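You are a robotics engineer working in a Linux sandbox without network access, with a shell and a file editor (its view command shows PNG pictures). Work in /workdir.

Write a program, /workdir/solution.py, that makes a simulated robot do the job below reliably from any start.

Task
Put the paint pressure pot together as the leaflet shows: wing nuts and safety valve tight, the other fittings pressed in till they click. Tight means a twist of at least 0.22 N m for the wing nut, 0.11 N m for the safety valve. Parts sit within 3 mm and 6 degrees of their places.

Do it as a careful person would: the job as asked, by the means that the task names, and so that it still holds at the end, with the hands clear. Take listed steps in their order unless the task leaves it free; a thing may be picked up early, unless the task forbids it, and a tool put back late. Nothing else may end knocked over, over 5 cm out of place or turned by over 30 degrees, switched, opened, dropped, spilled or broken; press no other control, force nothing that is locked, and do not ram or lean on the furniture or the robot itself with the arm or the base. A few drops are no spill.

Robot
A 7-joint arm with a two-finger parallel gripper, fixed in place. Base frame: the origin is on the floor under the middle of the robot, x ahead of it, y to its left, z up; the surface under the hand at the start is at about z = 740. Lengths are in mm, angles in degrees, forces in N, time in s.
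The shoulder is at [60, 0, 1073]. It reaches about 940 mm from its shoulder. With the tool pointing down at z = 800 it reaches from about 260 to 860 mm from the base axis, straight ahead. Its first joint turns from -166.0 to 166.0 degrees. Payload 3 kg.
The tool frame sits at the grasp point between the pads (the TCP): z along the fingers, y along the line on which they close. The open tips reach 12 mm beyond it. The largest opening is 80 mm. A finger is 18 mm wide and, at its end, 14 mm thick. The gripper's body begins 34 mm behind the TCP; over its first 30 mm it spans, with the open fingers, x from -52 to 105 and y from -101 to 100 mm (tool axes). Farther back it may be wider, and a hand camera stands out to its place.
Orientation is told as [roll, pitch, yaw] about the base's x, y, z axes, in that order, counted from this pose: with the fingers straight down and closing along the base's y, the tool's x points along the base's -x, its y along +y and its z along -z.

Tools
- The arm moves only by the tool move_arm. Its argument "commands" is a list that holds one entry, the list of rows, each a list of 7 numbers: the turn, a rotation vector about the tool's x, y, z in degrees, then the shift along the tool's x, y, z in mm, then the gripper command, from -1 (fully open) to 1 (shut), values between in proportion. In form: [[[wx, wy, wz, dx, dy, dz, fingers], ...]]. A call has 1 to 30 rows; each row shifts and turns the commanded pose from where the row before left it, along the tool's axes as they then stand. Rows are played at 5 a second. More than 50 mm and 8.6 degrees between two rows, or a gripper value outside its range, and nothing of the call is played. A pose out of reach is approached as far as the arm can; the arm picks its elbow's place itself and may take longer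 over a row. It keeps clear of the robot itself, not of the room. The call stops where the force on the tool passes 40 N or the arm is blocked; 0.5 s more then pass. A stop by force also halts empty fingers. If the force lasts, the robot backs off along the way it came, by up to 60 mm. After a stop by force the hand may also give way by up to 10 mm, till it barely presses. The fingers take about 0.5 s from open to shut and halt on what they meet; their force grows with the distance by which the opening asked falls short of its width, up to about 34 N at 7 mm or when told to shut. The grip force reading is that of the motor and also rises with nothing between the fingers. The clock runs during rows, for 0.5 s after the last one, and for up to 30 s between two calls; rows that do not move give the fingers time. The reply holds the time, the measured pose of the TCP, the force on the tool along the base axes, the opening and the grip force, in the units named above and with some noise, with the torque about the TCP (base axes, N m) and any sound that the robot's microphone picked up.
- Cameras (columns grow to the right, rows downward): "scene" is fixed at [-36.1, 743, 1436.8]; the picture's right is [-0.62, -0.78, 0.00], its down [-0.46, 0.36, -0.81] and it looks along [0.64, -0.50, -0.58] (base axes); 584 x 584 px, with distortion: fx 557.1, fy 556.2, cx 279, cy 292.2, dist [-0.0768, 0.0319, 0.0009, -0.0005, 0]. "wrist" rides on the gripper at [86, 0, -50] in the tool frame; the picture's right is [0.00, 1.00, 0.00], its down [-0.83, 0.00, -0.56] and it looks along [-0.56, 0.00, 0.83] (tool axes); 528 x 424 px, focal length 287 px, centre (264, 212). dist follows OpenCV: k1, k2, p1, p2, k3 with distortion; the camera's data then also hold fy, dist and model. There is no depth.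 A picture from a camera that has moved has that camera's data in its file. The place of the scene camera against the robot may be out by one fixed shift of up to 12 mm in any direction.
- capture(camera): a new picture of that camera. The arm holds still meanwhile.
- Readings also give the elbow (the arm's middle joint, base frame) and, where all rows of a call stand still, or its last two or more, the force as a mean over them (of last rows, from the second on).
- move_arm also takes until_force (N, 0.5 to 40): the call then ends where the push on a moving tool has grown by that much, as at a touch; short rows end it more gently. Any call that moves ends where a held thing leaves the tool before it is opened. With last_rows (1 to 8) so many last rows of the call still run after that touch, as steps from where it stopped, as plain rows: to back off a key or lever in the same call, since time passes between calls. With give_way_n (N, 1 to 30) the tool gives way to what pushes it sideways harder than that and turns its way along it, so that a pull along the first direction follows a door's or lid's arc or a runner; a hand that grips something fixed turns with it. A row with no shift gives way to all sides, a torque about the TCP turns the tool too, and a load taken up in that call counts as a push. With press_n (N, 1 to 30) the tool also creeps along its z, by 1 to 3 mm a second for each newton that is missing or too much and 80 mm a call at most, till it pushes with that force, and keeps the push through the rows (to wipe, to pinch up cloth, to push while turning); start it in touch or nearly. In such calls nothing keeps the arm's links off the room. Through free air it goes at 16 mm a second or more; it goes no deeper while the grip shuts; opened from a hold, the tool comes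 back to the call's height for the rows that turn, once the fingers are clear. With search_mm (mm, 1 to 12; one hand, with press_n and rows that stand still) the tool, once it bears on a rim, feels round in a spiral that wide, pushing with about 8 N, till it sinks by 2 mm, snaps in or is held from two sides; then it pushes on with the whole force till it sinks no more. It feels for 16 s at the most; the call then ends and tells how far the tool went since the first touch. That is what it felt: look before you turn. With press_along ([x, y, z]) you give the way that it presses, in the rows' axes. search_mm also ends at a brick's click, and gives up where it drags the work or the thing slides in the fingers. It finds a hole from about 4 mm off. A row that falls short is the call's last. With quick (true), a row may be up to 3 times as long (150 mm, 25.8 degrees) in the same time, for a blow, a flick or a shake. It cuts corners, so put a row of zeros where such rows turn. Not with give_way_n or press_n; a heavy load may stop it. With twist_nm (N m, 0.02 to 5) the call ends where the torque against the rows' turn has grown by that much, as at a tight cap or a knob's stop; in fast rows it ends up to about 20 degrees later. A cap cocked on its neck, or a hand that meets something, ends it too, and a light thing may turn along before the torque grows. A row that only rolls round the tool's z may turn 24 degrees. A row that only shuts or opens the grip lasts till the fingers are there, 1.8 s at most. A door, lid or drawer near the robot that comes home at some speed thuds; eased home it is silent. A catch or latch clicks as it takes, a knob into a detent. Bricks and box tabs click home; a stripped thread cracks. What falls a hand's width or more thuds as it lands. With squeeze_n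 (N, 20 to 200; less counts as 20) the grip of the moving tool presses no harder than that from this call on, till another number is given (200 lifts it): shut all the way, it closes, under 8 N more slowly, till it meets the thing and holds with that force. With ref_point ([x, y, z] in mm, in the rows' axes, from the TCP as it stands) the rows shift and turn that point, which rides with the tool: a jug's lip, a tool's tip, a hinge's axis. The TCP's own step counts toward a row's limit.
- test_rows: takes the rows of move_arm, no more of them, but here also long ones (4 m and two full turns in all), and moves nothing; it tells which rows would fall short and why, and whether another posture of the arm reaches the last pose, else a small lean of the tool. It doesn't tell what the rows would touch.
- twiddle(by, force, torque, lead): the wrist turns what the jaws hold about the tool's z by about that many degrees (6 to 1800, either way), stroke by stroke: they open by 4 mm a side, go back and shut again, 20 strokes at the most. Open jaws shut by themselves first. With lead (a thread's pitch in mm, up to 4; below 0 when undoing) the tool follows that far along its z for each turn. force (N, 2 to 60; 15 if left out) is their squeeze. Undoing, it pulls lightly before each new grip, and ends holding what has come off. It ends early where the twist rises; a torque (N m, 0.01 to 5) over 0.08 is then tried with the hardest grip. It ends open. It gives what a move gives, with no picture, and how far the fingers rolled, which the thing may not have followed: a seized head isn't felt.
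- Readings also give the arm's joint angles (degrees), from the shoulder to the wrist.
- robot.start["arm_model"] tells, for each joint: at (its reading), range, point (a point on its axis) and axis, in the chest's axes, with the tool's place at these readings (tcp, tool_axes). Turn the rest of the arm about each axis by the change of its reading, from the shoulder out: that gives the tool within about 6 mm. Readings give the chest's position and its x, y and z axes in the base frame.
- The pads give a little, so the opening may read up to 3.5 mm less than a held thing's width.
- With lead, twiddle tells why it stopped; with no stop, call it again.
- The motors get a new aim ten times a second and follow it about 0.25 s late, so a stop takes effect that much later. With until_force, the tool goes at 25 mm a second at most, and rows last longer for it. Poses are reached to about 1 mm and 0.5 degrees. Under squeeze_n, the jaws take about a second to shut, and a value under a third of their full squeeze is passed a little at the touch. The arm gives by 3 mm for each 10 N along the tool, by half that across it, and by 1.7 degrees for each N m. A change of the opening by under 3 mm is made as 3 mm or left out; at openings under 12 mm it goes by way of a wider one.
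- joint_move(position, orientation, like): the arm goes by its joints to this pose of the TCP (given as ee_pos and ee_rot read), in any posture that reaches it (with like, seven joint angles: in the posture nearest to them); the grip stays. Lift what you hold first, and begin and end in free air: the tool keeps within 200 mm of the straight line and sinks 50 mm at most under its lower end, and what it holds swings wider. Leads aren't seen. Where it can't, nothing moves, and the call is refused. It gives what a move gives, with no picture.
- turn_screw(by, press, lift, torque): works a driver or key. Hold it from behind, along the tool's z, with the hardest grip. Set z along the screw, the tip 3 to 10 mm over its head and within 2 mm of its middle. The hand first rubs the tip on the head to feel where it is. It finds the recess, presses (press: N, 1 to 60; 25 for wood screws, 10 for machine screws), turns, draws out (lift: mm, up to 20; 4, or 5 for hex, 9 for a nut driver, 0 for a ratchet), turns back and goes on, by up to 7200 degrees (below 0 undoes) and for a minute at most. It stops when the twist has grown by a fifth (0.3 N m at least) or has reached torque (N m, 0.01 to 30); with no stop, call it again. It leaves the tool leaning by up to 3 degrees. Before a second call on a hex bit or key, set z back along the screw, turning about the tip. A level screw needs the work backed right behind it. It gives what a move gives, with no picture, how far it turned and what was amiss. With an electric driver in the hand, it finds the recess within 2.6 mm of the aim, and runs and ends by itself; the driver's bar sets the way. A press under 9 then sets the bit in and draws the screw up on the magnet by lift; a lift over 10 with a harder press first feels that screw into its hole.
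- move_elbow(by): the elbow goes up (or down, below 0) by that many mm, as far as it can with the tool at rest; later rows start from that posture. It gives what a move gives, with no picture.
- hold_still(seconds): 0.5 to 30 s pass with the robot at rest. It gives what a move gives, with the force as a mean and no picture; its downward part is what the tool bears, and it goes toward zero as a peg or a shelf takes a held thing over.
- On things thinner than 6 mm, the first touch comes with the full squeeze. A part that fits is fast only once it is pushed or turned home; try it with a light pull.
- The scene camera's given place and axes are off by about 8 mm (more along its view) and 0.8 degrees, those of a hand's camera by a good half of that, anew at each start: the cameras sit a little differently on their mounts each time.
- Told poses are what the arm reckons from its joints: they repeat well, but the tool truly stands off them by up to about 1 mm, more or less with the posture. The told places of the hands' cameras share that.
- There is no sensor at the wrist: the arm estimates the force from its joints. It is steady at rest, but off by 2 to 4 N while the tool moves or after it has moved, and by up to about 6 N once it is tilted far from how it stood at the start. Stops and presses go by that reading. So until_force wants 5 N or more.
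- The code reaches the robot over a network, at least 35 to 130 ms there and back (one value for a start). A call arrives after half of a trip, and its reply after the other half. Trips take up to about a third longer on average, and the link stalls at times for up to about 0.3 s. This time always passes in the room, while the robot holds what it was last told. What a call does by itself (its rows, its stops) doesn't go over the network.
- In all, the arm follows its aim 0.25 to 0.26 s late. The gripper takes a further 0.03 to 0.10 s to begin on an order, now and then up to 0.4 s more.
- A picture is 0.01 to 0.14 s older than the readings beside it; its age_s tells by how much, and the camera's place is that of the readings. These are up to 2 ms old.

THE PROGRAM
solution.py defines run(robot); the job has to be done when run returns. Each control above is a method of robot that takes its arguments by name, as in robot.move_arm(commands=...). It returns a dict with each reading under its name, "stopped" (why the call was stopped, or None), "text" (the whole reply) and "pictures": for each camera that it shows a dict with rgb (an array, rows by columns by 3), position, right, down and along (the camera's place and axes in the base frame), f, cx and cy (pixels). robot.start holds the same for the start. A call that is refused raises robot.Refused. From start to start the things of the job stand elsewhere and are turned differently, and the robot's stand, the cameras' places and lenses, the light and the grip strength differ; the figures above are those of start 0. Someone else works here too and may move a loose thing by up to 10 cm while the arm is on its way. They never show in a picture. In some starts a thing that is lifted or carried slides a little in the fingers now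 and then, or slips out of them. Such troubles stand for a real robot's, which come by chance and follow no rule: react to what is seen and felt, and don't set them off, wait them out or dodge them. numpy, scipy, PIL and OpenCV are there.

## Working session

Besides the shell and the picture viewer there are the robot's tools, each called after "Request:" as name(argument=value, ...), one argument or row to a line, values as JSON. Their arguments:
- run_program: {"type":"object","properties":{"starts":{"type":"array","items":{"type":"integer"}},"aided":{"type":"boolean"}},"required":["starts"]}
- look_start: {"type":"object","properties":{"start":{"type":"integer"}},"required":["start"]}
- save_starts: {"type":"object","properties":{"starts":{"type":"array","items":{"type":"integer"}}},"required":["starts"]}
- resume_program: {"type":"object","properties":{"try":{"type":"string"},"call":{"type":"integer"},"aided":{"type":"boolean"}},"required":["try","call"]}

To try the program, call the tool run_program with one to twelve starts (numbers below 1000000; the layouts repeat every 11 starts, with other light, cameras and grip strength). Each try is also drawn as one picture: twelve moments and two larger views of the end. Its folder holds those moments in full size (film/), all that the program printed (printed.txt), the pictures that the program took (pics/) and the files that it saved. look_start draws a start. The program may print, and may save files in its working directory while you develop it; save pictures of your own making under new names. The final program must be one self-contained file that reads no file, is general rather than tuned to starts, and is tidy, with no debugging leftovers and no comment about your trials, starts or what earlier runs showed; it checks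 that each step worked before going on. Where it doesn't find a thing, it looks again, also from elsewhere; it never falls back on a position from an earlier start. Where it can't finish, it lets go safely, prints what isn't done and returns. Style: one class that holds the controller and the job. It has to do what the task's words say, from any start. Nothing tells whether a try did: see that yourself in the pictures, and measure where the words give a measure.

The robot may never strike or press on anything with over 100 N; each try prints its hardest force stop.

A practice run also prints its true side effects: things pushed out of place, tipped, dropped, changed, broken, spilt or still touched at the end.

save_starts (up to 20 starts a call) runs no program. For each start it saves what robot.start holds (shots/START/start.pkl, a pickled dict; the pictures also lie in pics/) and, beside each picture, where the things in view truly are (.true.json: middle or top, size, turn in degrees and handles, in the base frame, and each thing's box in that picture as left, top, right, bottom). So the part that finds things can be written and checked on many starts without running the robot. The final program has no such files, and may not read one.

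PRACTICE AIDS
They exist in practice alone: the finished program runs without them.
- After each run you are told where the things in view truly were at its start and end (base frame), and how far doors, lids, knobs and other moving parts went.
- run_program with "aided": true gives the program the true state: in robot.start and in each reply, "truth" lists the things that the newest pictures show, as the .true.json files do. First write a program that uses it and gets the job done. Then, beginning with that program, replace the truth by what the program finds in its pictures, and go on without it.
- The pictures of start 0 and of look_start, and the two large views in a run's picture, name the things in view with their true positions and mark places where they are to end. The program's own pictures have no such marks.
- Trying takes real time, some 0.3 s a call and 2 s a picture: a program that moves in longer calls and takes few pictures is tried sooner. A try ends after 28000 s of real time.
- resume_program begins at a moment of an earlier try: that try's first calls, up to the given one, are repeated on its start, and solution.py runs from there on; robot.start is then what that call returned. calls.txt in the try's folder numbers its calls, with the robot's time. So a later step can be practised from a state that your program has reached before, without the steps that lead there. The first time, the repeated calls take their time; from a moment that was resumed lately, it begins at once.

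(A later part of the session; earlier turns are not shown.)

View /tmp/m2.png

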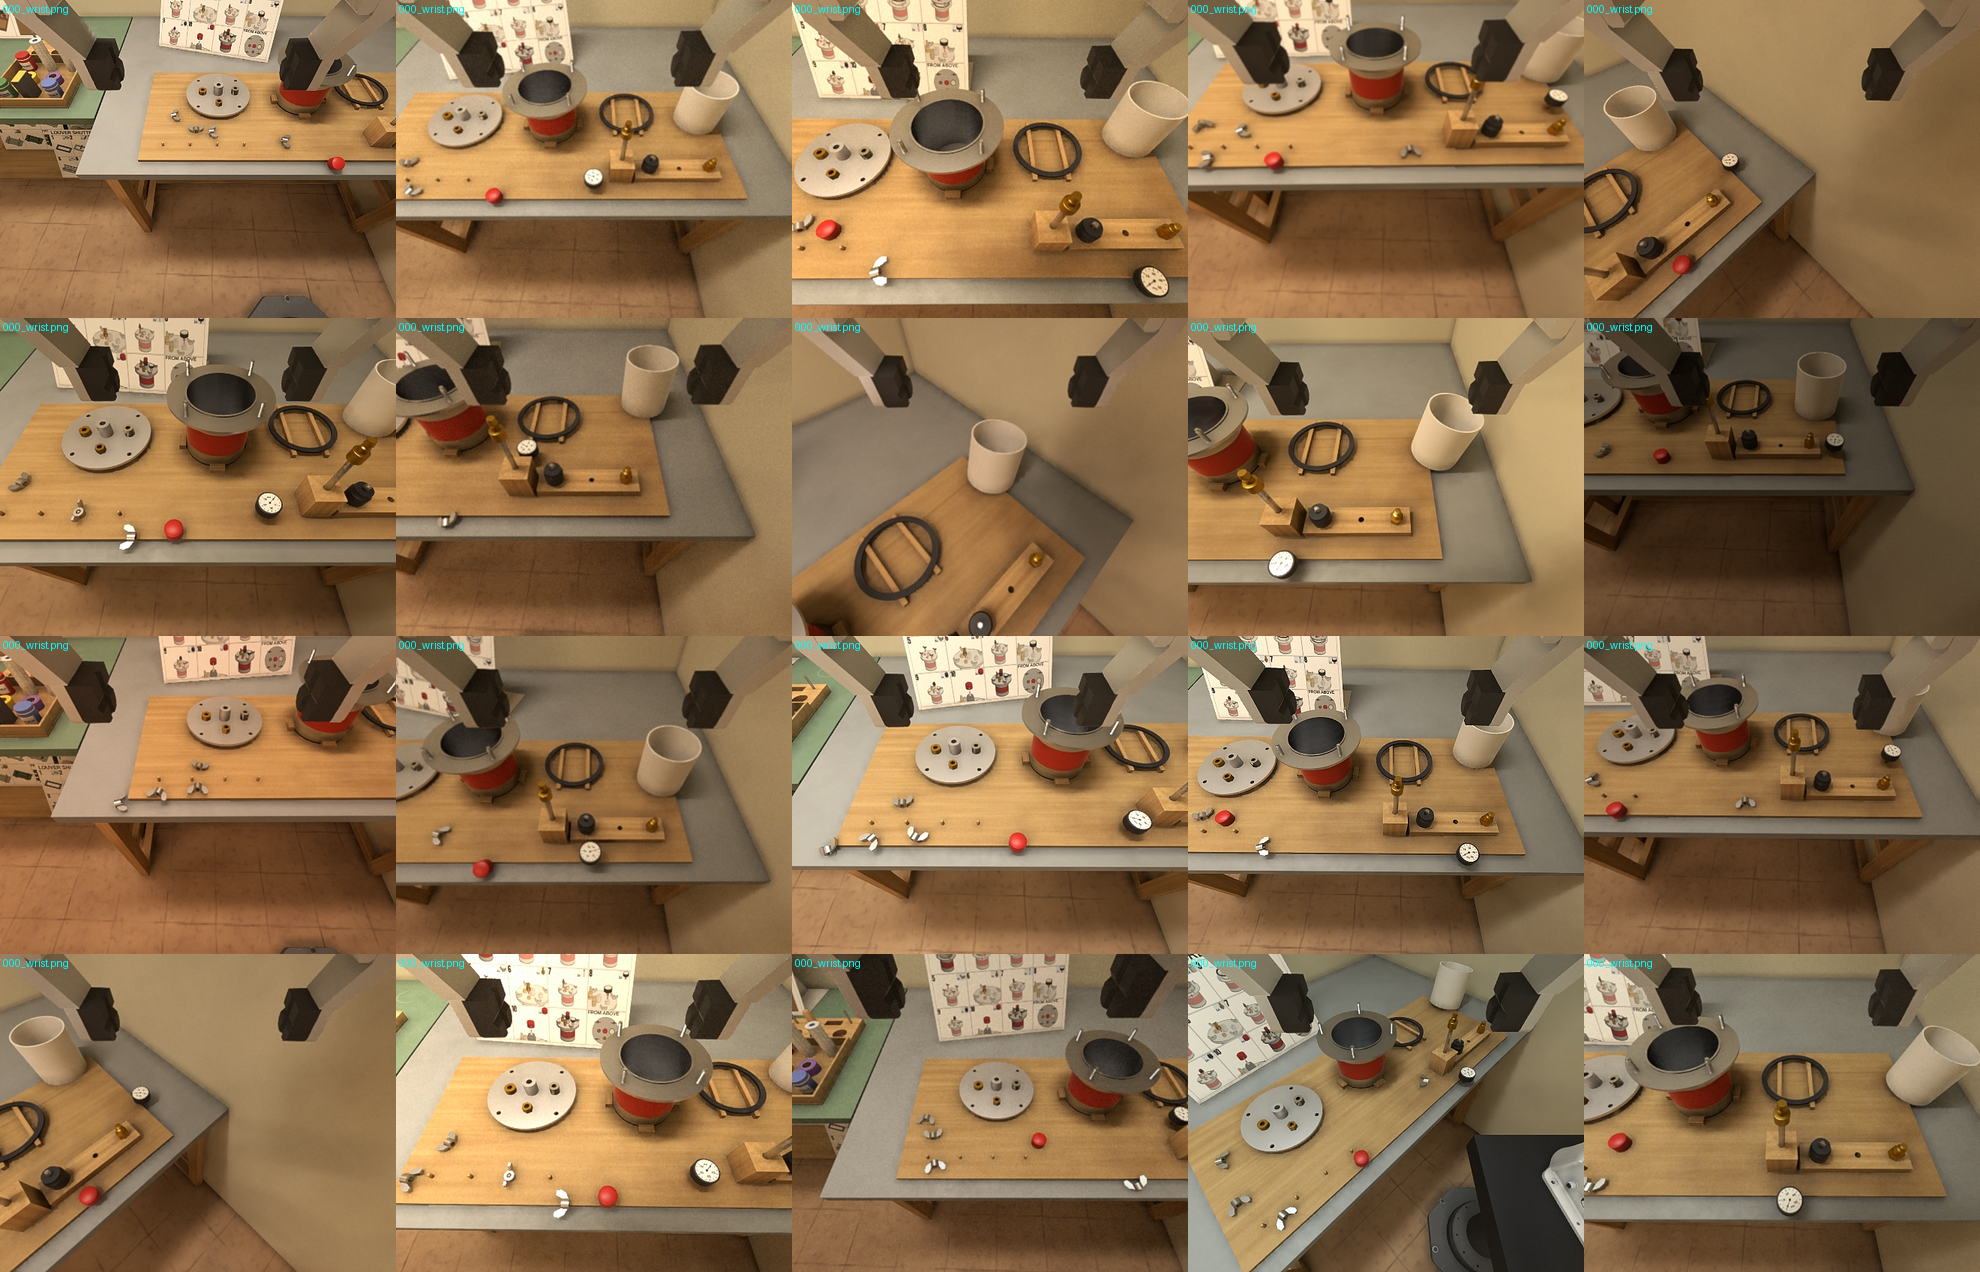

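```bash
cd /workdir; ls; wc -l src/*; cat src/a_geo.py
```

```text
__pycache__
cal0.pkl
dv.py
kin.py
lib0.py
m1.py
m2.py
m3.py
m4.py
meas.py
mont.py
ortho.py
pics
runs
shots
solution.py
src
start0
t1.py
t2.py
t3.py
truth.py
  172 src/a_geo.py
   25 src/b_parts.py
  185 src/c_vision.py
  382 total
"""Assembles the paint pressure pot in the order of its leaflet.

Things are found by fitting their known shapes to the edges in the hand camera's pictures.
Poses are 4 x 4 matrices in the robot's base frame; lengths are in mm, angles in degrees.
"""
from types import SimpleNamespace as Record

import cv2
import numpy as np
from scipy.spatial.transform import Rotation

# ---------------------------------------------------------------- poses

UP = np.array([0.0, 0.0, 1.0])
FINGERS_DOWN = np.diag([-1.0, 1.0, -1.0, 1.0])
inverse = np.linalg.inv
norm = np.linalg.norm


def frame(x=0.0, y=0.0, z=0.0, yaw=0.0, pitch=0.0, roll=0.0):
    pose = np.eye(4)
    pose[:3, :3] = Rotation.from_euler("xyz", [roll, pitch, yaw], degrees=True).as_matrix()
    pose[:3, 3] = x, y, z
    return pose


def place(pose, points):
    return np.asarray(points, float) @ pose[:3, :3].T + pose[:3, 3]


def shifted(pose, by):
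    pose = pose.copy()
    pose[:3, 3] += by
    return pose


def turned(pose, rotation_vector, about=None):
    """The pose turned by a rotation vector (base axes) about a point, by default its origin."""
    about = pose[:3, 3] if about is None else np.asarray(about, float)
    turn = np.eye(4)
    turn[:3, :3] = Rotation.from_rotvec(rotation_vector, degrees=True).as_matrix()
    turn[:3, 3] = about - turn[:3, :3] @ about
    return turn @ pose


def turn_of(matrix):
    return Rotation.from_matrix(matrix[:3, :3]).as_rotvec(degrees=True)


def swing(start, end):
    """The shortest rotation vector that takes one direction to another."""
    axis = np.cross(start, end)
    return axis / max(norm(axis), 1e-9) * np.degrees(np.arctan2(norm(axis), np.dot(start, end)))


def tilt(pose):
    return float(np.degrees(np.arccos(np.clip(pose[2, 2], -1, 1))))


def heading(vector):
    return float(np.degrees(np.arctan2(vector[1], vector[0])))


def apart(a, b):
    return float(norm(a[:3, 3] - b[:3, 3]))


# ---------------------------------------------------------------- shapes


def ring(radius, count):
    angle = np.arange(count) * 2 * np.pi / count
    return radius * np.stack([np.cos(angle), np.sin(angle)], 1)


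def at_height(outline, z):
    return np.column_stack([outline, np.full(len(outline), float(z))])


def cylinder(radius, z0, z1, at=(0, 0), bore=0.0, top=None):
    """A round solid along z. With top, its radius runs to that value."""
    top = radius if top is None else top
    ends = [at_height(ring(r, 24) + at, z) for r, z in ((radius, z0), (top, z1))]
    return Record(round=True, radii=(radius, top), z=(z0, z1), at=np.array(at, float), bore=bore,
                  corners=np.vstack(ends))


def prism(outline, z0, z1, axes=(0, 1, 2)):
    """A convex outline drawn out from z0 to z1. axes tells which column is x, y and z."""
    low, high = (at_height(np.array(outline, float), z)[:, list(axes)] for z in (z0, z1))
    corners = np.vstack([low, high])
    onward = np.roll(low, -1, 0)
    normals = np.vstack([np.cross(onward - low, high - low), high[:2] - low[:2]])
    anchors = np.vstack([low, low[0], high[0]])
    normals *= (np.sign(((anchors - corners.mean(0)) * normals).sum(1)) / norm(normals, axis=1))[:, None]
    return Record(round=False, corners=corners, normals=normals, offsets=(normals * anchors).sum(1),
                  starts=np.vstack([low, high, low]), ends=np.vstack([onward, np.roll(high, -1, 0), high]))


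def box(x0, x1, y0, y1, z0, z1):
    return prism([(x0, y0), (x1, y0), (x1, y1), (x0, y1)], z0, z1)


def hexagon(radius, z0, z1, at=(0, 0)):
    return prism(ring(radius, 6) + at, z0, z1)


def line_points(starts, ends, spacing):
    lengths = norm(ends - starts, axis=1)
    counts = np.round(lengths / spacing).astype(int)
    line = np.repeat(np.arange(len(counts)), counts)
    share = (np.arange(len(line)) - (np.cumsum(counts) - counts)[line] + 0.5) / counts[line]
    run = (ends - starts)[line]
    return starts[line] + share[:, None] * run, run / lengths[line, None]


def solid_edges(solid, eye, spacing):
    """Points and tangents along a solid's edges and along its outline as seen from the eye."""
    if not solid.round:
        return [line_points(solid.starts, solid.ends, spacing)]
    found = []
    for radius, z in [*zip(solid.radii, solid.z), *((solid.bore, z) for z in solid.z if solid.bore)]:
        unit = ring(1.0, max(6, int(2 * np.pi * radius / spacing)))
        found.append((at_height(radius * unit + solid.at, z), at_height(unit[:, ::-1] * (-1, 1), 0)))
    to_eye = eye[:2] - solid.at
    slope = (solid.radii[1] - solid.radii[0]) / (solid.z[1] - solid.z[0])
    cosine = (solid.radii[0] + slope * (eye[2] - solid.z[0])) / max(norm(to_eye), 1e-6)
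    if abs(cosine) < 1:
        angle = np.arctan2(to_eye[1], to_eye[0]) + np.arccos(cosine) * np.array([-1, 1])
        unit = np.stack([np.cos(angle), np.sin(angle)], 1)
        found.append(line_points(*(at_height(r * unit + solid.at, z) for r, z in zip(solid.radii, solid.z)), spacing))
    return found


def within_radius(start, run, radius, growth):
    """The stretch of each ray (start + t * run) that lies within radius + t * growth of the z axis."""
    a = (run[:, :2] ** 2).sum(1) - growth ** 2
    b = (start[:, :2] * run[:, :2]).sum(1) - radius * growth
    a = np.where(np.abs(a) < 1e-9, 1e-9, a)
    root = np.sqrt(np.maximum(b * b - a * ((start[:, :2] ** 2).sum(1) - radius ** 2), 0))
    first, last = (-b - root) / a, (-b + root) / a
    steep = a < 0
    return (np.where(steep & (growth < 0), -np.inf, first), np.where(steep & (growth > 0), np.inf, last))


def hidden(solids, points, eye, skin=0.2):
    """Which points have one of the solids between them and the eye."""
    run = eye - points
    run[np.abs(run) < 1e-9] = 1e-9
    blocked = np.zeros(len(points), bool)
    for solid in solids:
        if solid.round:
            start = points - (*solid.at, 0)
            ends = (np.array([solid.z[0] + skin, solid.z[1] - skin]) - start[:, 2:]) / run[:, 2:]
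            slope = (solid.radii[1] - solid.radii[0]) / (solid.z[1] - solid.z[0])
            radius = solid.radii[0] - skin + slope * (start[:, 2] - solid.z[0])
            first, last = within_radius(start, run, radius, slope * run[:, 2])
            first, last = np.maximum(first, ends.min(1)).clip(min=0), np.minimum(last, ends.max(1)).clip(max=1)
            inside = first < last
            if solid.bore:
                opens, closes = within_radius(start, run, solid.bore + skin, np.zeros(len(run)))
                inside &= (first < opens) | (last > closes)
        else:
            rate = run @ solid.normals.T + 1e-12
            reach = (solid.offsets - skin - points @ solid.normals.T) / rate
            inside = np.where(rate < 0, reach, 0).max(1).clip(min=0) < np.where(rate > 0, reach, 1).min(1).clip(max=1)
        blocked |= inside
    return blocked


def corners_of(shape):
    return np.vstack([solid.corners for solid in shape])
```

```bash
cd /workdir; cat src/b_parts.py; cat src/c_vision.py
```

```text
# ---------------------------------------------------------------- the parts, from their bases up

STUDS = [(-58.7, 58.7), (58.7, -58.7), (-58.7, -58.7), (58.7, 58.7)]
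WING = np.array([(8.3, 2.5), (17, 6.5), (21, 15), (20, 22.3), (13, 22.3), (8.3, 13)])

SHAPES = {
    "pot": [cylinder(63.5, 0, 133, bore=60), cylinder(95, 124, 130), *(cylinder(4, 130, 157, at) for at in STUDS)],
    "liner": [cylinder(56.5, 0, 122, bore=53.5)],
    "gasket": [cylinder(76.3, 0, 5, bore=64.2)],
    "lid": [cylinder(95, 0, 6), cylinder(14, 6, 36, bore=6.4), cylinder(11, 6, 24, (0, -50), bore=5.4),
            cylinder(12, 6, 18, (0, 46), bore=5.6), hexagon(11.5, 6, 19, (-50, 0)), cylinder(5.5, 18.9, 19, (-50, 0)),
            *(cylinder(4.8, 5.9, 6, at) for at in STUDS)],
    "nut": [cylinder(8.5, 0, 13, bore=4.1), prism(WING, -2, 2, (0, 2, 1)), prism(WING * (-1, 1), -2, 2, (0, 2, 1))],
    "valve": [cylinder(5, 2, 11), hexagon(12.7, 11, 25), cylinder(8, 25, 39), cylinder(3, 39, 45), cylinder(6, 45, 48)],
    "tube": [cylinder(5, 0, 134), cylinder(11, 134, 150), cylinder(6.5, 150, 171)],
    "gauge": [cylinder(5, 0, 25), cylinder(21, 25, 42), cylinder(18.5, 41.9, 42)],
    "regulator": [cylinder(6, 0, 18), cylinder(18, 18, 39), cylinder(15, 39, 50), cylinder(5, 50, 62)],
    "knob": [cylinder(16, 0, 20)],
    "board": [box(-215, 145, -450, 450, -12, 0), box(-175, -125, -195, -145, 0, 60), box(-175, -125, -395, -200, 0, 20)],
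}
SHAPES["pot"][1].bore = 63.3
BOARD_HEIGHT = 752.0
BENCH = [*SHAPES["board"], *SHAPES["pot"], cylinder(95, 12, 18, (15, 240)), cylinder(76.3, 12, 17, (40, -200), 64.2)]


# ---------------------------------------------------------------- pictures


def make_view(picture, screens=()):
    """A picture with its edges. screens are (shape, pose) pairs that always stand in its way."""
    rgb, focal = picture["rgb"], picture["f"]
    if picture.get("dist") is not None:
        lens = np.array([[focal, 0, picture["cx"]], [0, picture.get("fy", focal), picture["cy"]], [0, 0, 1]])
        ideal = lens.copy()
        ideal[1, 1] = focal
        rgb = cv2.undistort(rgb, lens, np.array(picture["dist"], float), None, ideal)
    told = np.eye(4)
    left, _, right = np.linalg.svd(np.array([picture[axis] for axis in ("right", "down", "along")]).T)
    told[:3, :3], told[:3, 3] = left @ right, picture["position"]
    tone = cv2.GaussianBlur(np.sqrt(rgb.astype(np.float32) + 4), (0, 0), 0.8)
    dx, dy = cv2.Sobel(tone, cv2.CV_32F, 1, 0) / 8, cv2.Sobel(tone, cv2.CV_32F, 0, 1) / 8
    grain = float(np.median(np.sqrt((dx ** 2 + dy ** 2).sum(2))))
    return Record(rgb=rgb, focal=focal, centre=np.array([picture["cx"], picture["cy"]]) - 0.5,
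                  size=np.array(rgb.shape[1::-1]), told=told, pose=told, dx=dx, dy=dy,
                  faint=max(0.12, 2.5 * grain), screens=list(screens), maps={})


def project(view, points):
    local = (points - view.pose[:3, 3]) @ view.pose[:3, :3]
    depth = np.maximum(local[..., 2:], 1.0)
    return view.focal * local[..., :2] / depth + view.centre, depth[..., 0]


def in_picture(view, pixels, border=3):
    return ((pixels > border) & (pixels < view.size - 1 - border)).all(-1)


def in_sight(view, points, others=()):
    seen = in_picture(view, project(view, points)[0])
    for shape, pose in [*view.screens, *others]:
        back = inverse(pose)
        seen[seen] = ~hidden(shape, place(back, points[seen]), place(back, view.pose[:3, 3]))
    return seen


def contour(view, shape, pose, others=(), gap=4.0):
    """The edge points of a shape that show in a view, about gap pixels apart.

    Gives the points, their normals in the picture, and the share that nothing else hides.
    """
    eye = place(inverse(pose), view.pose[:3, 3])
    spacing = gap * norm(eye - shape[0].corners.mean(0)) / view.focal
    edges = [edge for solid in shape for edge in solid_edges(solid, eye, spacing)]
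    points, tangents = (np.vstack(column) for column in zip(*edges))
    front = ~hidden(shape, points, eye)
    points, tangents = place(pose, points[front]), tangents[front] @ pose[:3, :3].T
    seen = in_sight(view, points, others)
    points, tangents = points[seen], tangents[seen]
    run = (project(view, points + 0.1 * tangents)[0] - project(view, points)[0]) * 10 * spacing / gap
    length = norm(run, axis=1)
    long = length > 0.25
    return points[long], (run[:, ::-1] * (1, -1))[long] / length[long, None], seen.mean() if len(seen) else 0.0


def nearest_edges(view, pixels, normals, span):
    """How far along its normal each pixel's best edge lies, within span, and how clear it is (0 to 1)."""
    steps = np.arange(-span - 0.5, span + 0.6, 0.5)
    spots = (pixels[:, None] + steps[:, None] * normals[:, None]).astype(np.float32)
    dx, dy = (cv2.remap(d, spots[..., 0], spots[..., 1], cv2.INTER_CUBIC) for d in (view.dx, view.dy))
    nx, ny = normals.T[:, :, None, None]
    across, along = norm(dx * nx + dy * ny, axis=2), norm(dx * ny - dy * nx, axis=2)
    before, middle, after = across[:, :-2], across[:, 1:-1], across[:, 2:]
    strength = np.maximum(across - 1.5 * along, 0)[:, 1:-1] * ((middle >= before) & (middle > after))
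    clear = strength ** 2 / (strength ** 2 + view.faint ** 2)
    merit = strength / (strength + 3 * view.faint) * np.exp(-0.5 * (steps[1:-1] / span) ** 2)
    best = np.arange(len(pixels)), merit.argmax(1)
    between = 0.25 * (before - after)[best] / np.minimum((before + after - 2 * middle)[best], -1e-6)
    return steps[1:-1][best[1]] + between.clip(-0.25, 0.25), clear[best]


def edge_equations(view, shape, pose, others, span):
    """Weighted equations that pull a shape's edges onto the picture's: points, slopes and misses."""
    points, normals, _ = contour(view, shape, pose, others, gap=3.0)
    if len(points) < 5:
        return np.zeros((0, 3)), np.zeros((0, 3)), np.zeros(0), np.zeros(0)
    pixels, depth = project(view, points)
    miss, clear = nearest_edges(view, pixels, normals, span)
    slope = np.column_stack([view.focal * normals, -(normals * (pixels - view.centre)).sum(1)]) / depth[:, None]
    return points, slope @ view.pose[:3, :3].T, miss, clear


def motion_rows(points, slope, about):
    """How the edges move in the picture as a body shifts (mm) and turns (degrees) about a point."""
    return np.hstack([slope, np.radians(np.cross(points - about, slope))])


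def robust_step(rows, miss, clear, span, doubt, drift):
    """The change of the unknowns that best meets the edges, held back by doubt about their drift."""
    step = np.zeros(rows.shape[1])
    stiffness = 1 / np.asarray(doubt, float) ** 2
    for scale in (span, span / 2, span / 4):
        weight = clear / (1 + ((miss - rows @ step) / max(scale, 0.35)) ** 2) / max(1.0, span / 2) ** 2
        step = np.linalg.solve(rows.T @ (rows * weight[:, None]) + np.diag(stiffness),
                               rows.T @ (weight * miss) - stiffness * drift)
    return step


def fit(views, shape, pose, doubt, others=(), spans=(5, 3, 2, 1.5, 1.5)):
    """The pose near the given one at which the shape best meets the views' edges.

    doubt tells how far the pose may be out: sideways, in height, in tilt and in yaw.
    """
    doubt = np.array(doubt, float)[[0, 0, 1, 2, 2, 3]]
    drift = np.zeros(6)
    for span in spans:
        points, slope, miss, clear = (np.concatenate(column) for column in
                                      zip(*(edge_equations(view, shape, pose, others, span) for view in views)))
        step = robust_step(motion_rows(points, slope, pose[:3, 3]), miss, clear, span, doubt, drift)
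        pose, drift = shifted(turned(pose, step[3:]), step[:3]), drift + step
    return pose


def support(view, shape, pose, others=()):
    """The share of a shape's visible edges that the picture bears out, and the share that is visible."""
    points, normals, visible = contour(view, shape, pose, others, gap=2.0)
    if len(points) < 12:
        return 0.0, 0.0
    miss, clear = nearest_edges(view, project(view, points)[0], normals, 1.5)
    return float((clear * np.exp(-0.5 * (miss / 0.9) ** 2)).mean()), visible


def edge_maps(view, slack):
    """For eight edge directions, how well each pixel lies on such an edge, within slack pixels."""
    if slack not in view.maps:
        xx, xy, yy = (view.dx ** 2).sum(2), (view.dx * view.dy).sum(2), (view.dy ** 2).sum(2)
        power, direction = np.hypot(xx - yy, 2 * xy), np.arctan2(2 * xy, xx - yy)
        clear = power / (power + (2 * view.faint) ** 2)
        disc = cv2.getStructuringElement(cv2.MORPH_ELLIPSE, (2 * slack - 1,) * 2)
        maps = np.array([cv2.GaussianBlur(cv2.dilate(
            clear * np.maximum(np.cos(direction - k * np.pi / 4), 0).astype(np.float32) ** 2, disc), (0, 0), slack / 2)
            for k in range(8)])
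        view.maps[slack] = maps - 0.6 * maps.mean(0)
    return view.maps[slack]


def slide(view, shape, pose, shifts, others=(), slack=2, gap=5.0):
    """Tries a pose at each of the shifts; gives the best match and that pose."""
    points, normals, visible = contour(view, shape, pose, others, gap)
    if len(points) < 10 or visible < 0.25:
        return -1.0, pose
    keep = slice(None, None, 1 + len(points) // 150)
    direction = np.round(np.arctan2(normals[keep, 1], normals[keep, 0]) * 8 / np.pi).astype(int) % 8
    pixels = np.round(project(view, points[keep] + shifts[:, None])[0]).astype(int).clip(0, view.size - 1)
    match = edge_maps(view, slack)[direction, pixels[..., 1], pixels[..., 0]].mean(1)
    return float(match.max()), shifted(pose, shifts[match.argmax()])


def grid(reach, step):
    line = np.arange(-int(reach / step), int(reach / step) + 1) * step
    return at_height(np.stack(np.meshgrid(line, line), -1).reshape(-1, 2), 0)


def on_level(view, pixel, z):
    """The point at height z that shows at a pixel."""
    ray = view.pose[:3, :3] @ np.append((np.asarray(pixel) - view.centre) / view.focal, 1)
    return view.pose[:3, 3] + ray * (z - view.pose[2, 3]) / min(ray[2], -1e-3)


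def redness(rgb):
    rgb = rgb.astype(np.float32) + 4
    return rgb[..., 0] / rgb[..., 1]


def find_bench(view, shoulder):
    """The board's pose from a wide view of the room, or None if the board doesn't show."""
    tries = []
    for spot in grid(900, 210) + (*shoulder[:2], BOARD_HEIGHT):
        if 350 < norm((spot - shoulder)[:2]) < 1000 and in_picture(view, project(view, spot)[0]):
            for yaw in heading(spot - shoulder) + np.arange(-72, 73, 4):
                tries.append(slide(view, BENCH, frame(*spot, yaw), grid(100, 10), slack=4, gap=12))
    fits = [fit([view], BENCH, pose, (15, 15, 1, 3), spans=(10, 8, 5, 3, 2, 2))
            for _, pose in sorted(tries, key=lambda t: -t[0])[:8]]
    scores = [support(view, BENCH, pose)[0] for pose in fits]
    print(np.round(scores,2))
    if not fits or max(scores) < 0.4:
        return None
    pose = fits[int(np.argmax(scores))]
    return frame(*pose[:2, 3], BOARD_HEIGHT, heading(pose[:3, 0]))
```

```bash
cd /workdir; cat dv.py; cat truth.py; cat lib0.py; cat kin.py; cat t2.py
```

```text
"""dev helpers on top of the src parts"""
import glob,pickle,sys,json
for f in sorted(glob.glob('/workdir/src/[a-c]_*.py')): exec(compile(open(f).read(),f,'exec'))
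np.set_printoptions(precision=2,suppress=True,linewidth=170)
D0=np.array([3.37,-2.42,-4.42,-0.05,0.27,-0.21])
def mount(d): return shifted(turned(np.eye(4),d[3:]),d[:3])
def pk(f,d=D0):
    p=pickle.load(open(f,'rb')); v=make_view(p); v.pose=v.told@mount(d); v.name=f.split('/')[-1]
    v.tool=np.eye(4); v.tool[:3,3],v.tool[:3,:3]=p['pose']; v.opening=p.get('opening',80); v.truth=p.get('truth'); return v
def overlay(v,things,sc=2,crop=None,flip=True):
    im=cv2.resize((255*(v.rgb[...,::-1]/255.)**.7).astype(np.uint8),None,fx=sc,fy=sc,interpolation=cv2.INTER_CUBIC)
    for i,(sh,T) in enumerate(things):
        P,N,_=contour(v,sh,T,[t for j,t in enumerate(things) if j!=i],gap=3)
        if len(P)<2: continue
        uv=project(v,P)[0]; m,c=nearest_edges(v,uv,N,1.5); g=c*np.exp(-.5*(m/.9)**2)
        for u,k in zip(uv,g): cv2.circle(im,tuple(np.clip(((u+.5)*sc-.5)*16,-1e5,1e5).astype(int).tolist()),11,(0,255,0) if k>.4 else (255,0,255),-1,cv2.LINE_AA,4)
    if crop is not None:
        c=((project(v,np.array(crop[0],float))[0])*sc).astype(int); h=crop[1]
        im=cv2.copyMakeBorder(im,h,h,h,h,cv2.BORDER_CONSTANT); c=np.clip(c,0,v.size*sc).astype(int); im=im[c[1]:c[1]+2*h,c[0]:c[0]+2*h]
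    return np.ascontiguousarray(im[::-1,::-1]) if flip and v.size[0]!=v.size[1] else im
def sheet(ims,cols,out='/tmp/m.png',labels=None):
    ims=list(ims)
    for im,l in zip(ims,labels or []): cv2.putText(im,str(l),(3,13),0,.45,(255,255,0),1,cv2.LINE_AA)
    while len(ims)%cols: ims.append(ims[0]*0)
    cv2.imwrite(out,np.vstack([np.hstack(ims[i:i+cols]) for i in range(0,len(ims),cols)]))
def desc(T): return '%s tilt %.1f yaw %.1f'%(T[:3,3].round(1),tilt(T),heading(T[:3,0]))
import json,glob,numpy as np
def layout(n):
    """all things of a layout, merged over saved starts"""
    out=[]
    for k in range(n%11,31,11):
        for f in glob.glob(f'/workdir/shots/{k}/pics/*.true.json'):
            for t in json.load(open(f))['things']:
                if not any(o['name']==t['name'] and np.linalg.norm(np.subtract(o['centre'],t['centre']))<8 for o in out): out.append(t)
    return out
def board(n):
    T=layout(n); l=[t for t in T if t['name']=='pot lid'][0]; a=np.radians(l['yaw']+90); M=np.array([[np.cos(a),-np.sin(a)],[np.sin(a),np.cos(a)]])
    return np.array(l['centre'][:2])-M@[15,240],l['yaw']+90,M
import numpy as np, pickle
from scipy.spatial.transform import Rotation as Ro
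R0=np.diag([-1.,1,-1])
def rot(rpy): return Ro.from_euler('xyz',rpy,degrees=True).as_matrix()@R0
def rpy(R): return Ro.from_matrix(R@R0).as_euler('xyz',degrees=True)
def Y(a): return rot([0,0,a])
SKIP=('stopped','text','time_s','ee_pos','ee_rot','ft_force','wrist_torque','opening','gripper_force','joint angles','elbow',"joints allow a turn about the tool's z of",'chest position','chest axes','pictures','truth','mean force','stops so far')
class C:
    def __init__(s,robot,g=-1):
        s.r=robot; s.last=robot.start; s.g=g; s.n=0
        if 'ee_pos' not in s.last: s.last=robot.hold_still(seconds=.5)
        s.sync()
    def sync(s): s.cp,s.cR=s.pose()
    def pose(s): return np.array(s.last['ee_pos']),rot(s.last['ee_rot'])
    def show(s,tag='',j=False):
        l=s.last
        print(tag,'t',l['time_s'],l['ee_pos'],l['ee_rot'],'F',l['ft_force'],'T',l['wrist_torque'],'op',l['opening'],l['gripper_force'],np.round(l['joint angles']).astype(int).tolist() if j else '',{k:v for k,v in l.items() if k not in SKIP} or '')
    def rows(s,rows,**k):
        s.last=s.r.move_arm(commands=[[list(map(float,r)) for r in rows]],**k)
        for r in rows: s.cp=s.cp+s.cR@np.array(r[3:6],float); s.cR=s.cR@Ro.from_rotvec(np.radians(r[:3])).as_matrix()
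        if s.last['stopped'] or 'press_n' in k or 'give_way_n' in k or any('out of reach' in x for x in s.last): s.sync()
        return s.last
    def go(s,p,R=None,step=40,astep=8,settle=0,j=False,**k):
        p0,Ra=s.cp,s.cR; p=np.array(p,float)
        if R is None: R=Ra
        w=Ro.from_matrix(Ra.T@R).as_rotvec()
        n=int(max(1,np.ceil(np.linalg.norm(p-p0)/step),np.ceil(np.degrees(np.linalg.norm(w))/astep)))
        rows=[];Rc=Ra
        for i in range(n):
            rows.append([*np.degrees(w/n),*(Rc.T@(p-p0)/n),s.g]); Rc=Rc@Ro.from_rotvec(w/n).as_matrix()
        rows+=[[0]*6+[s.g]]*settle
        for i in range(0,len(rows),30):
            s.rows(rows[i:i+30],**k)
            if s.last['stopped']: break
        s.show('go %s ->'%(p.round(1)),j)
    def grip(s,w,n=1,**k):
        s.g=1-w/40.; s.rows([[0]*6+[s.g]]*n,**k); s.show('grip %s'%w)
    def snap(s,name,cam='wrist',what=None):
        x=s.r.capture(camera=cam); pickle.dump(dict(x['pictures'][cam],pose=s.pose(),truth=x.get('truth'),opening=s.last['opening']),open('%02d_%s.pkl'%(s.n,name),'wb')); s.n+=1
        T=x.get('truth') or []
        if isinstance(T,dict): T=T['things']
        for t in T:
            if what and what in t['name']: print('   truth',t['name'],t['centre'],t['yaw'],t['tilt'],t['foot_top_z'])
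        return x
    def lookpose(s,target,dist,pitch,yaw=0):
        R=rot([0,pitch,yaw]); a=R@np.array([-.56,0,.83]); a/=np.linalg.norm(a)
        c=np.array(target)-a*dist; return c-R@np.array([86,0,-50.]),R
    def look(s,name,target,dist,pitch,yaw=0,what=None):
        s.go(*s.lookpose(target,dist,pitch,yaw),settle=2)
        return s.snap(name,what=what)
    def up(s,z=1000,**k): s.go([s.cp[0],s.cp[1],z],**k)
    def fine(s,p,R=None,tol=.5,**k):
        """free air only"""
        p=np.array(p,float)
        if R is None: R=s.cR
        s.go(p,R,settle=1,**k)
        for i in range(3):
            s.sync()
            if np.linalg.norm(s.cp-p)<tol and Ro.from_matrix(s.cR.T@R).magnitude()<.006: break
            s.go(p,R,settle=1)
        s.cp,s.cR=p,R
    def tr(s,n):
        x=s.r.capture(camera='wrist'); T=[t for t in x['truth'] if n in t['name']]
        print('   ',n,[(t['centre'],t['yaw'],t['tilt'],t['foot_top_z']) for t in T]); return T
import numpy as np,pickle
from scipy.spatial.transform import Rotation as Ro
from scipy.optimize import least_squares
from lib0 import rot
m=pickle.load(open('/workdir/shots/0/start.pkl','rb'))['arm_model']
at=np.array(m['at']);pt=np.array(m['point']);ax=np.array(m['axis']);ax/=np.linalg.norm(ax,axis=1)[:,None];rg=np.array(m['range'])
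def fk(q):
    R=np.eye(3);t=np.array([0,0,1073.]);P=[]
    for i in range(7):
        P.append(R@pt[i]+t)
        r=Ro.from_rotvec(ax[i]*np.radians(q[i]-at[i])).as_matrix(); t=t+R@(pt[i]-r@pt[i]); R=R@r
    return R@m['tcp']+t,R@np.array(m['tool_axes']).T,P
def ik(p,R,q0,w=.02):
    def f(q):
        a,B,_=fk(q); return np.r_[a-p,Ro.from_matrix(B@R.T).as_rotvec()*300,w*(q-q0)*[1,1,3,1,1,1,.2]]
    r=least_squares(f,np.clip(q0,rg[:,0]+1,rg[:,1]-1),bounds=(rg[:,0],rg[:,1])); return r.x,np.linalg.norm(r.fun[:6])
def level(beta,up):
    z=np.array([np.cos(np.radians(beta)),np.sin(np.radians(beta)),0]);x=np.array([0,0,1.*up]);return np.array([x,np.cross(z,x),z]).T
if __name__=='__main__':
  for X,Y,A in ((656,95,0),(706,145,0),(756,45,0),(806,95,0),(361,496,45),(432,567,45)):
    for b in (0,-22,-45,-70,-90):
        be=b+A; h=np.array([np.cos(np.radians(be)),np.sin(np.radians(be))]); p=np.r_[np.array([X,Y])-82*h,910]
        q=np.array([A+15,10,0,110,0,60,0.]); q,e=ik(p+[0,0,50],rot([0,0,A]),q)
        R1=rot([0,0,be]); R2=level(be,-1); q,e=ik(p+[0,0,50],R1,q); w=Ro.from_matrix(R1.T@R2).as_rotvec()
        for s in np.linspace(0,1,7): q,e=ik(p+[0,0,50*(1-s)],R1@Ro.from_rotvec(w*s).as_matrix(),q)
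        print(X,Y,b,q.round(0),round(e,1),'elbow',fk(q)[2][3].round(0))
from dv import *
def fingers(w):
    side=np.array([(0,12),(11,12),(15,-9),(28,-36),(9,-36),(0,-9)])+(w/2,0)
    return [prism(side*(s,1),-10,10,(2,0,1)) for s in (1,-1)]
items=[('013_start0/01_valve','valve',804,0),('015_start0/01_tub1','tube',782,0),('015_start0/07_gau1','gauge',782,0),('015_start0/12_air1','regulator',788,0),('015_start0/17_kno1','knob',783,0),('015_start0/13_air2','regulator',928,0)]
ims=[]
for f,n,z,yw in items:
    v=pk('runs/%s.pkl'%f); F=(fingers(v.opening),v.tool); T=frame(*v.tool[:2,3],z,yw)
    T=fit([v],SHAPES[n],T,(2,1,1,1),[F]); print(n,desc(T),v.tool[:3,3],support(v,SHAPES[n],T,[F]))
    c=place(v.tool,[0,0,3]); ims+= [overlay(v,[],3.3,(c,250)),overlay(v,[(SHAPES[n],T),F],3.3,(c,250))]
sheet(ims,4)
```

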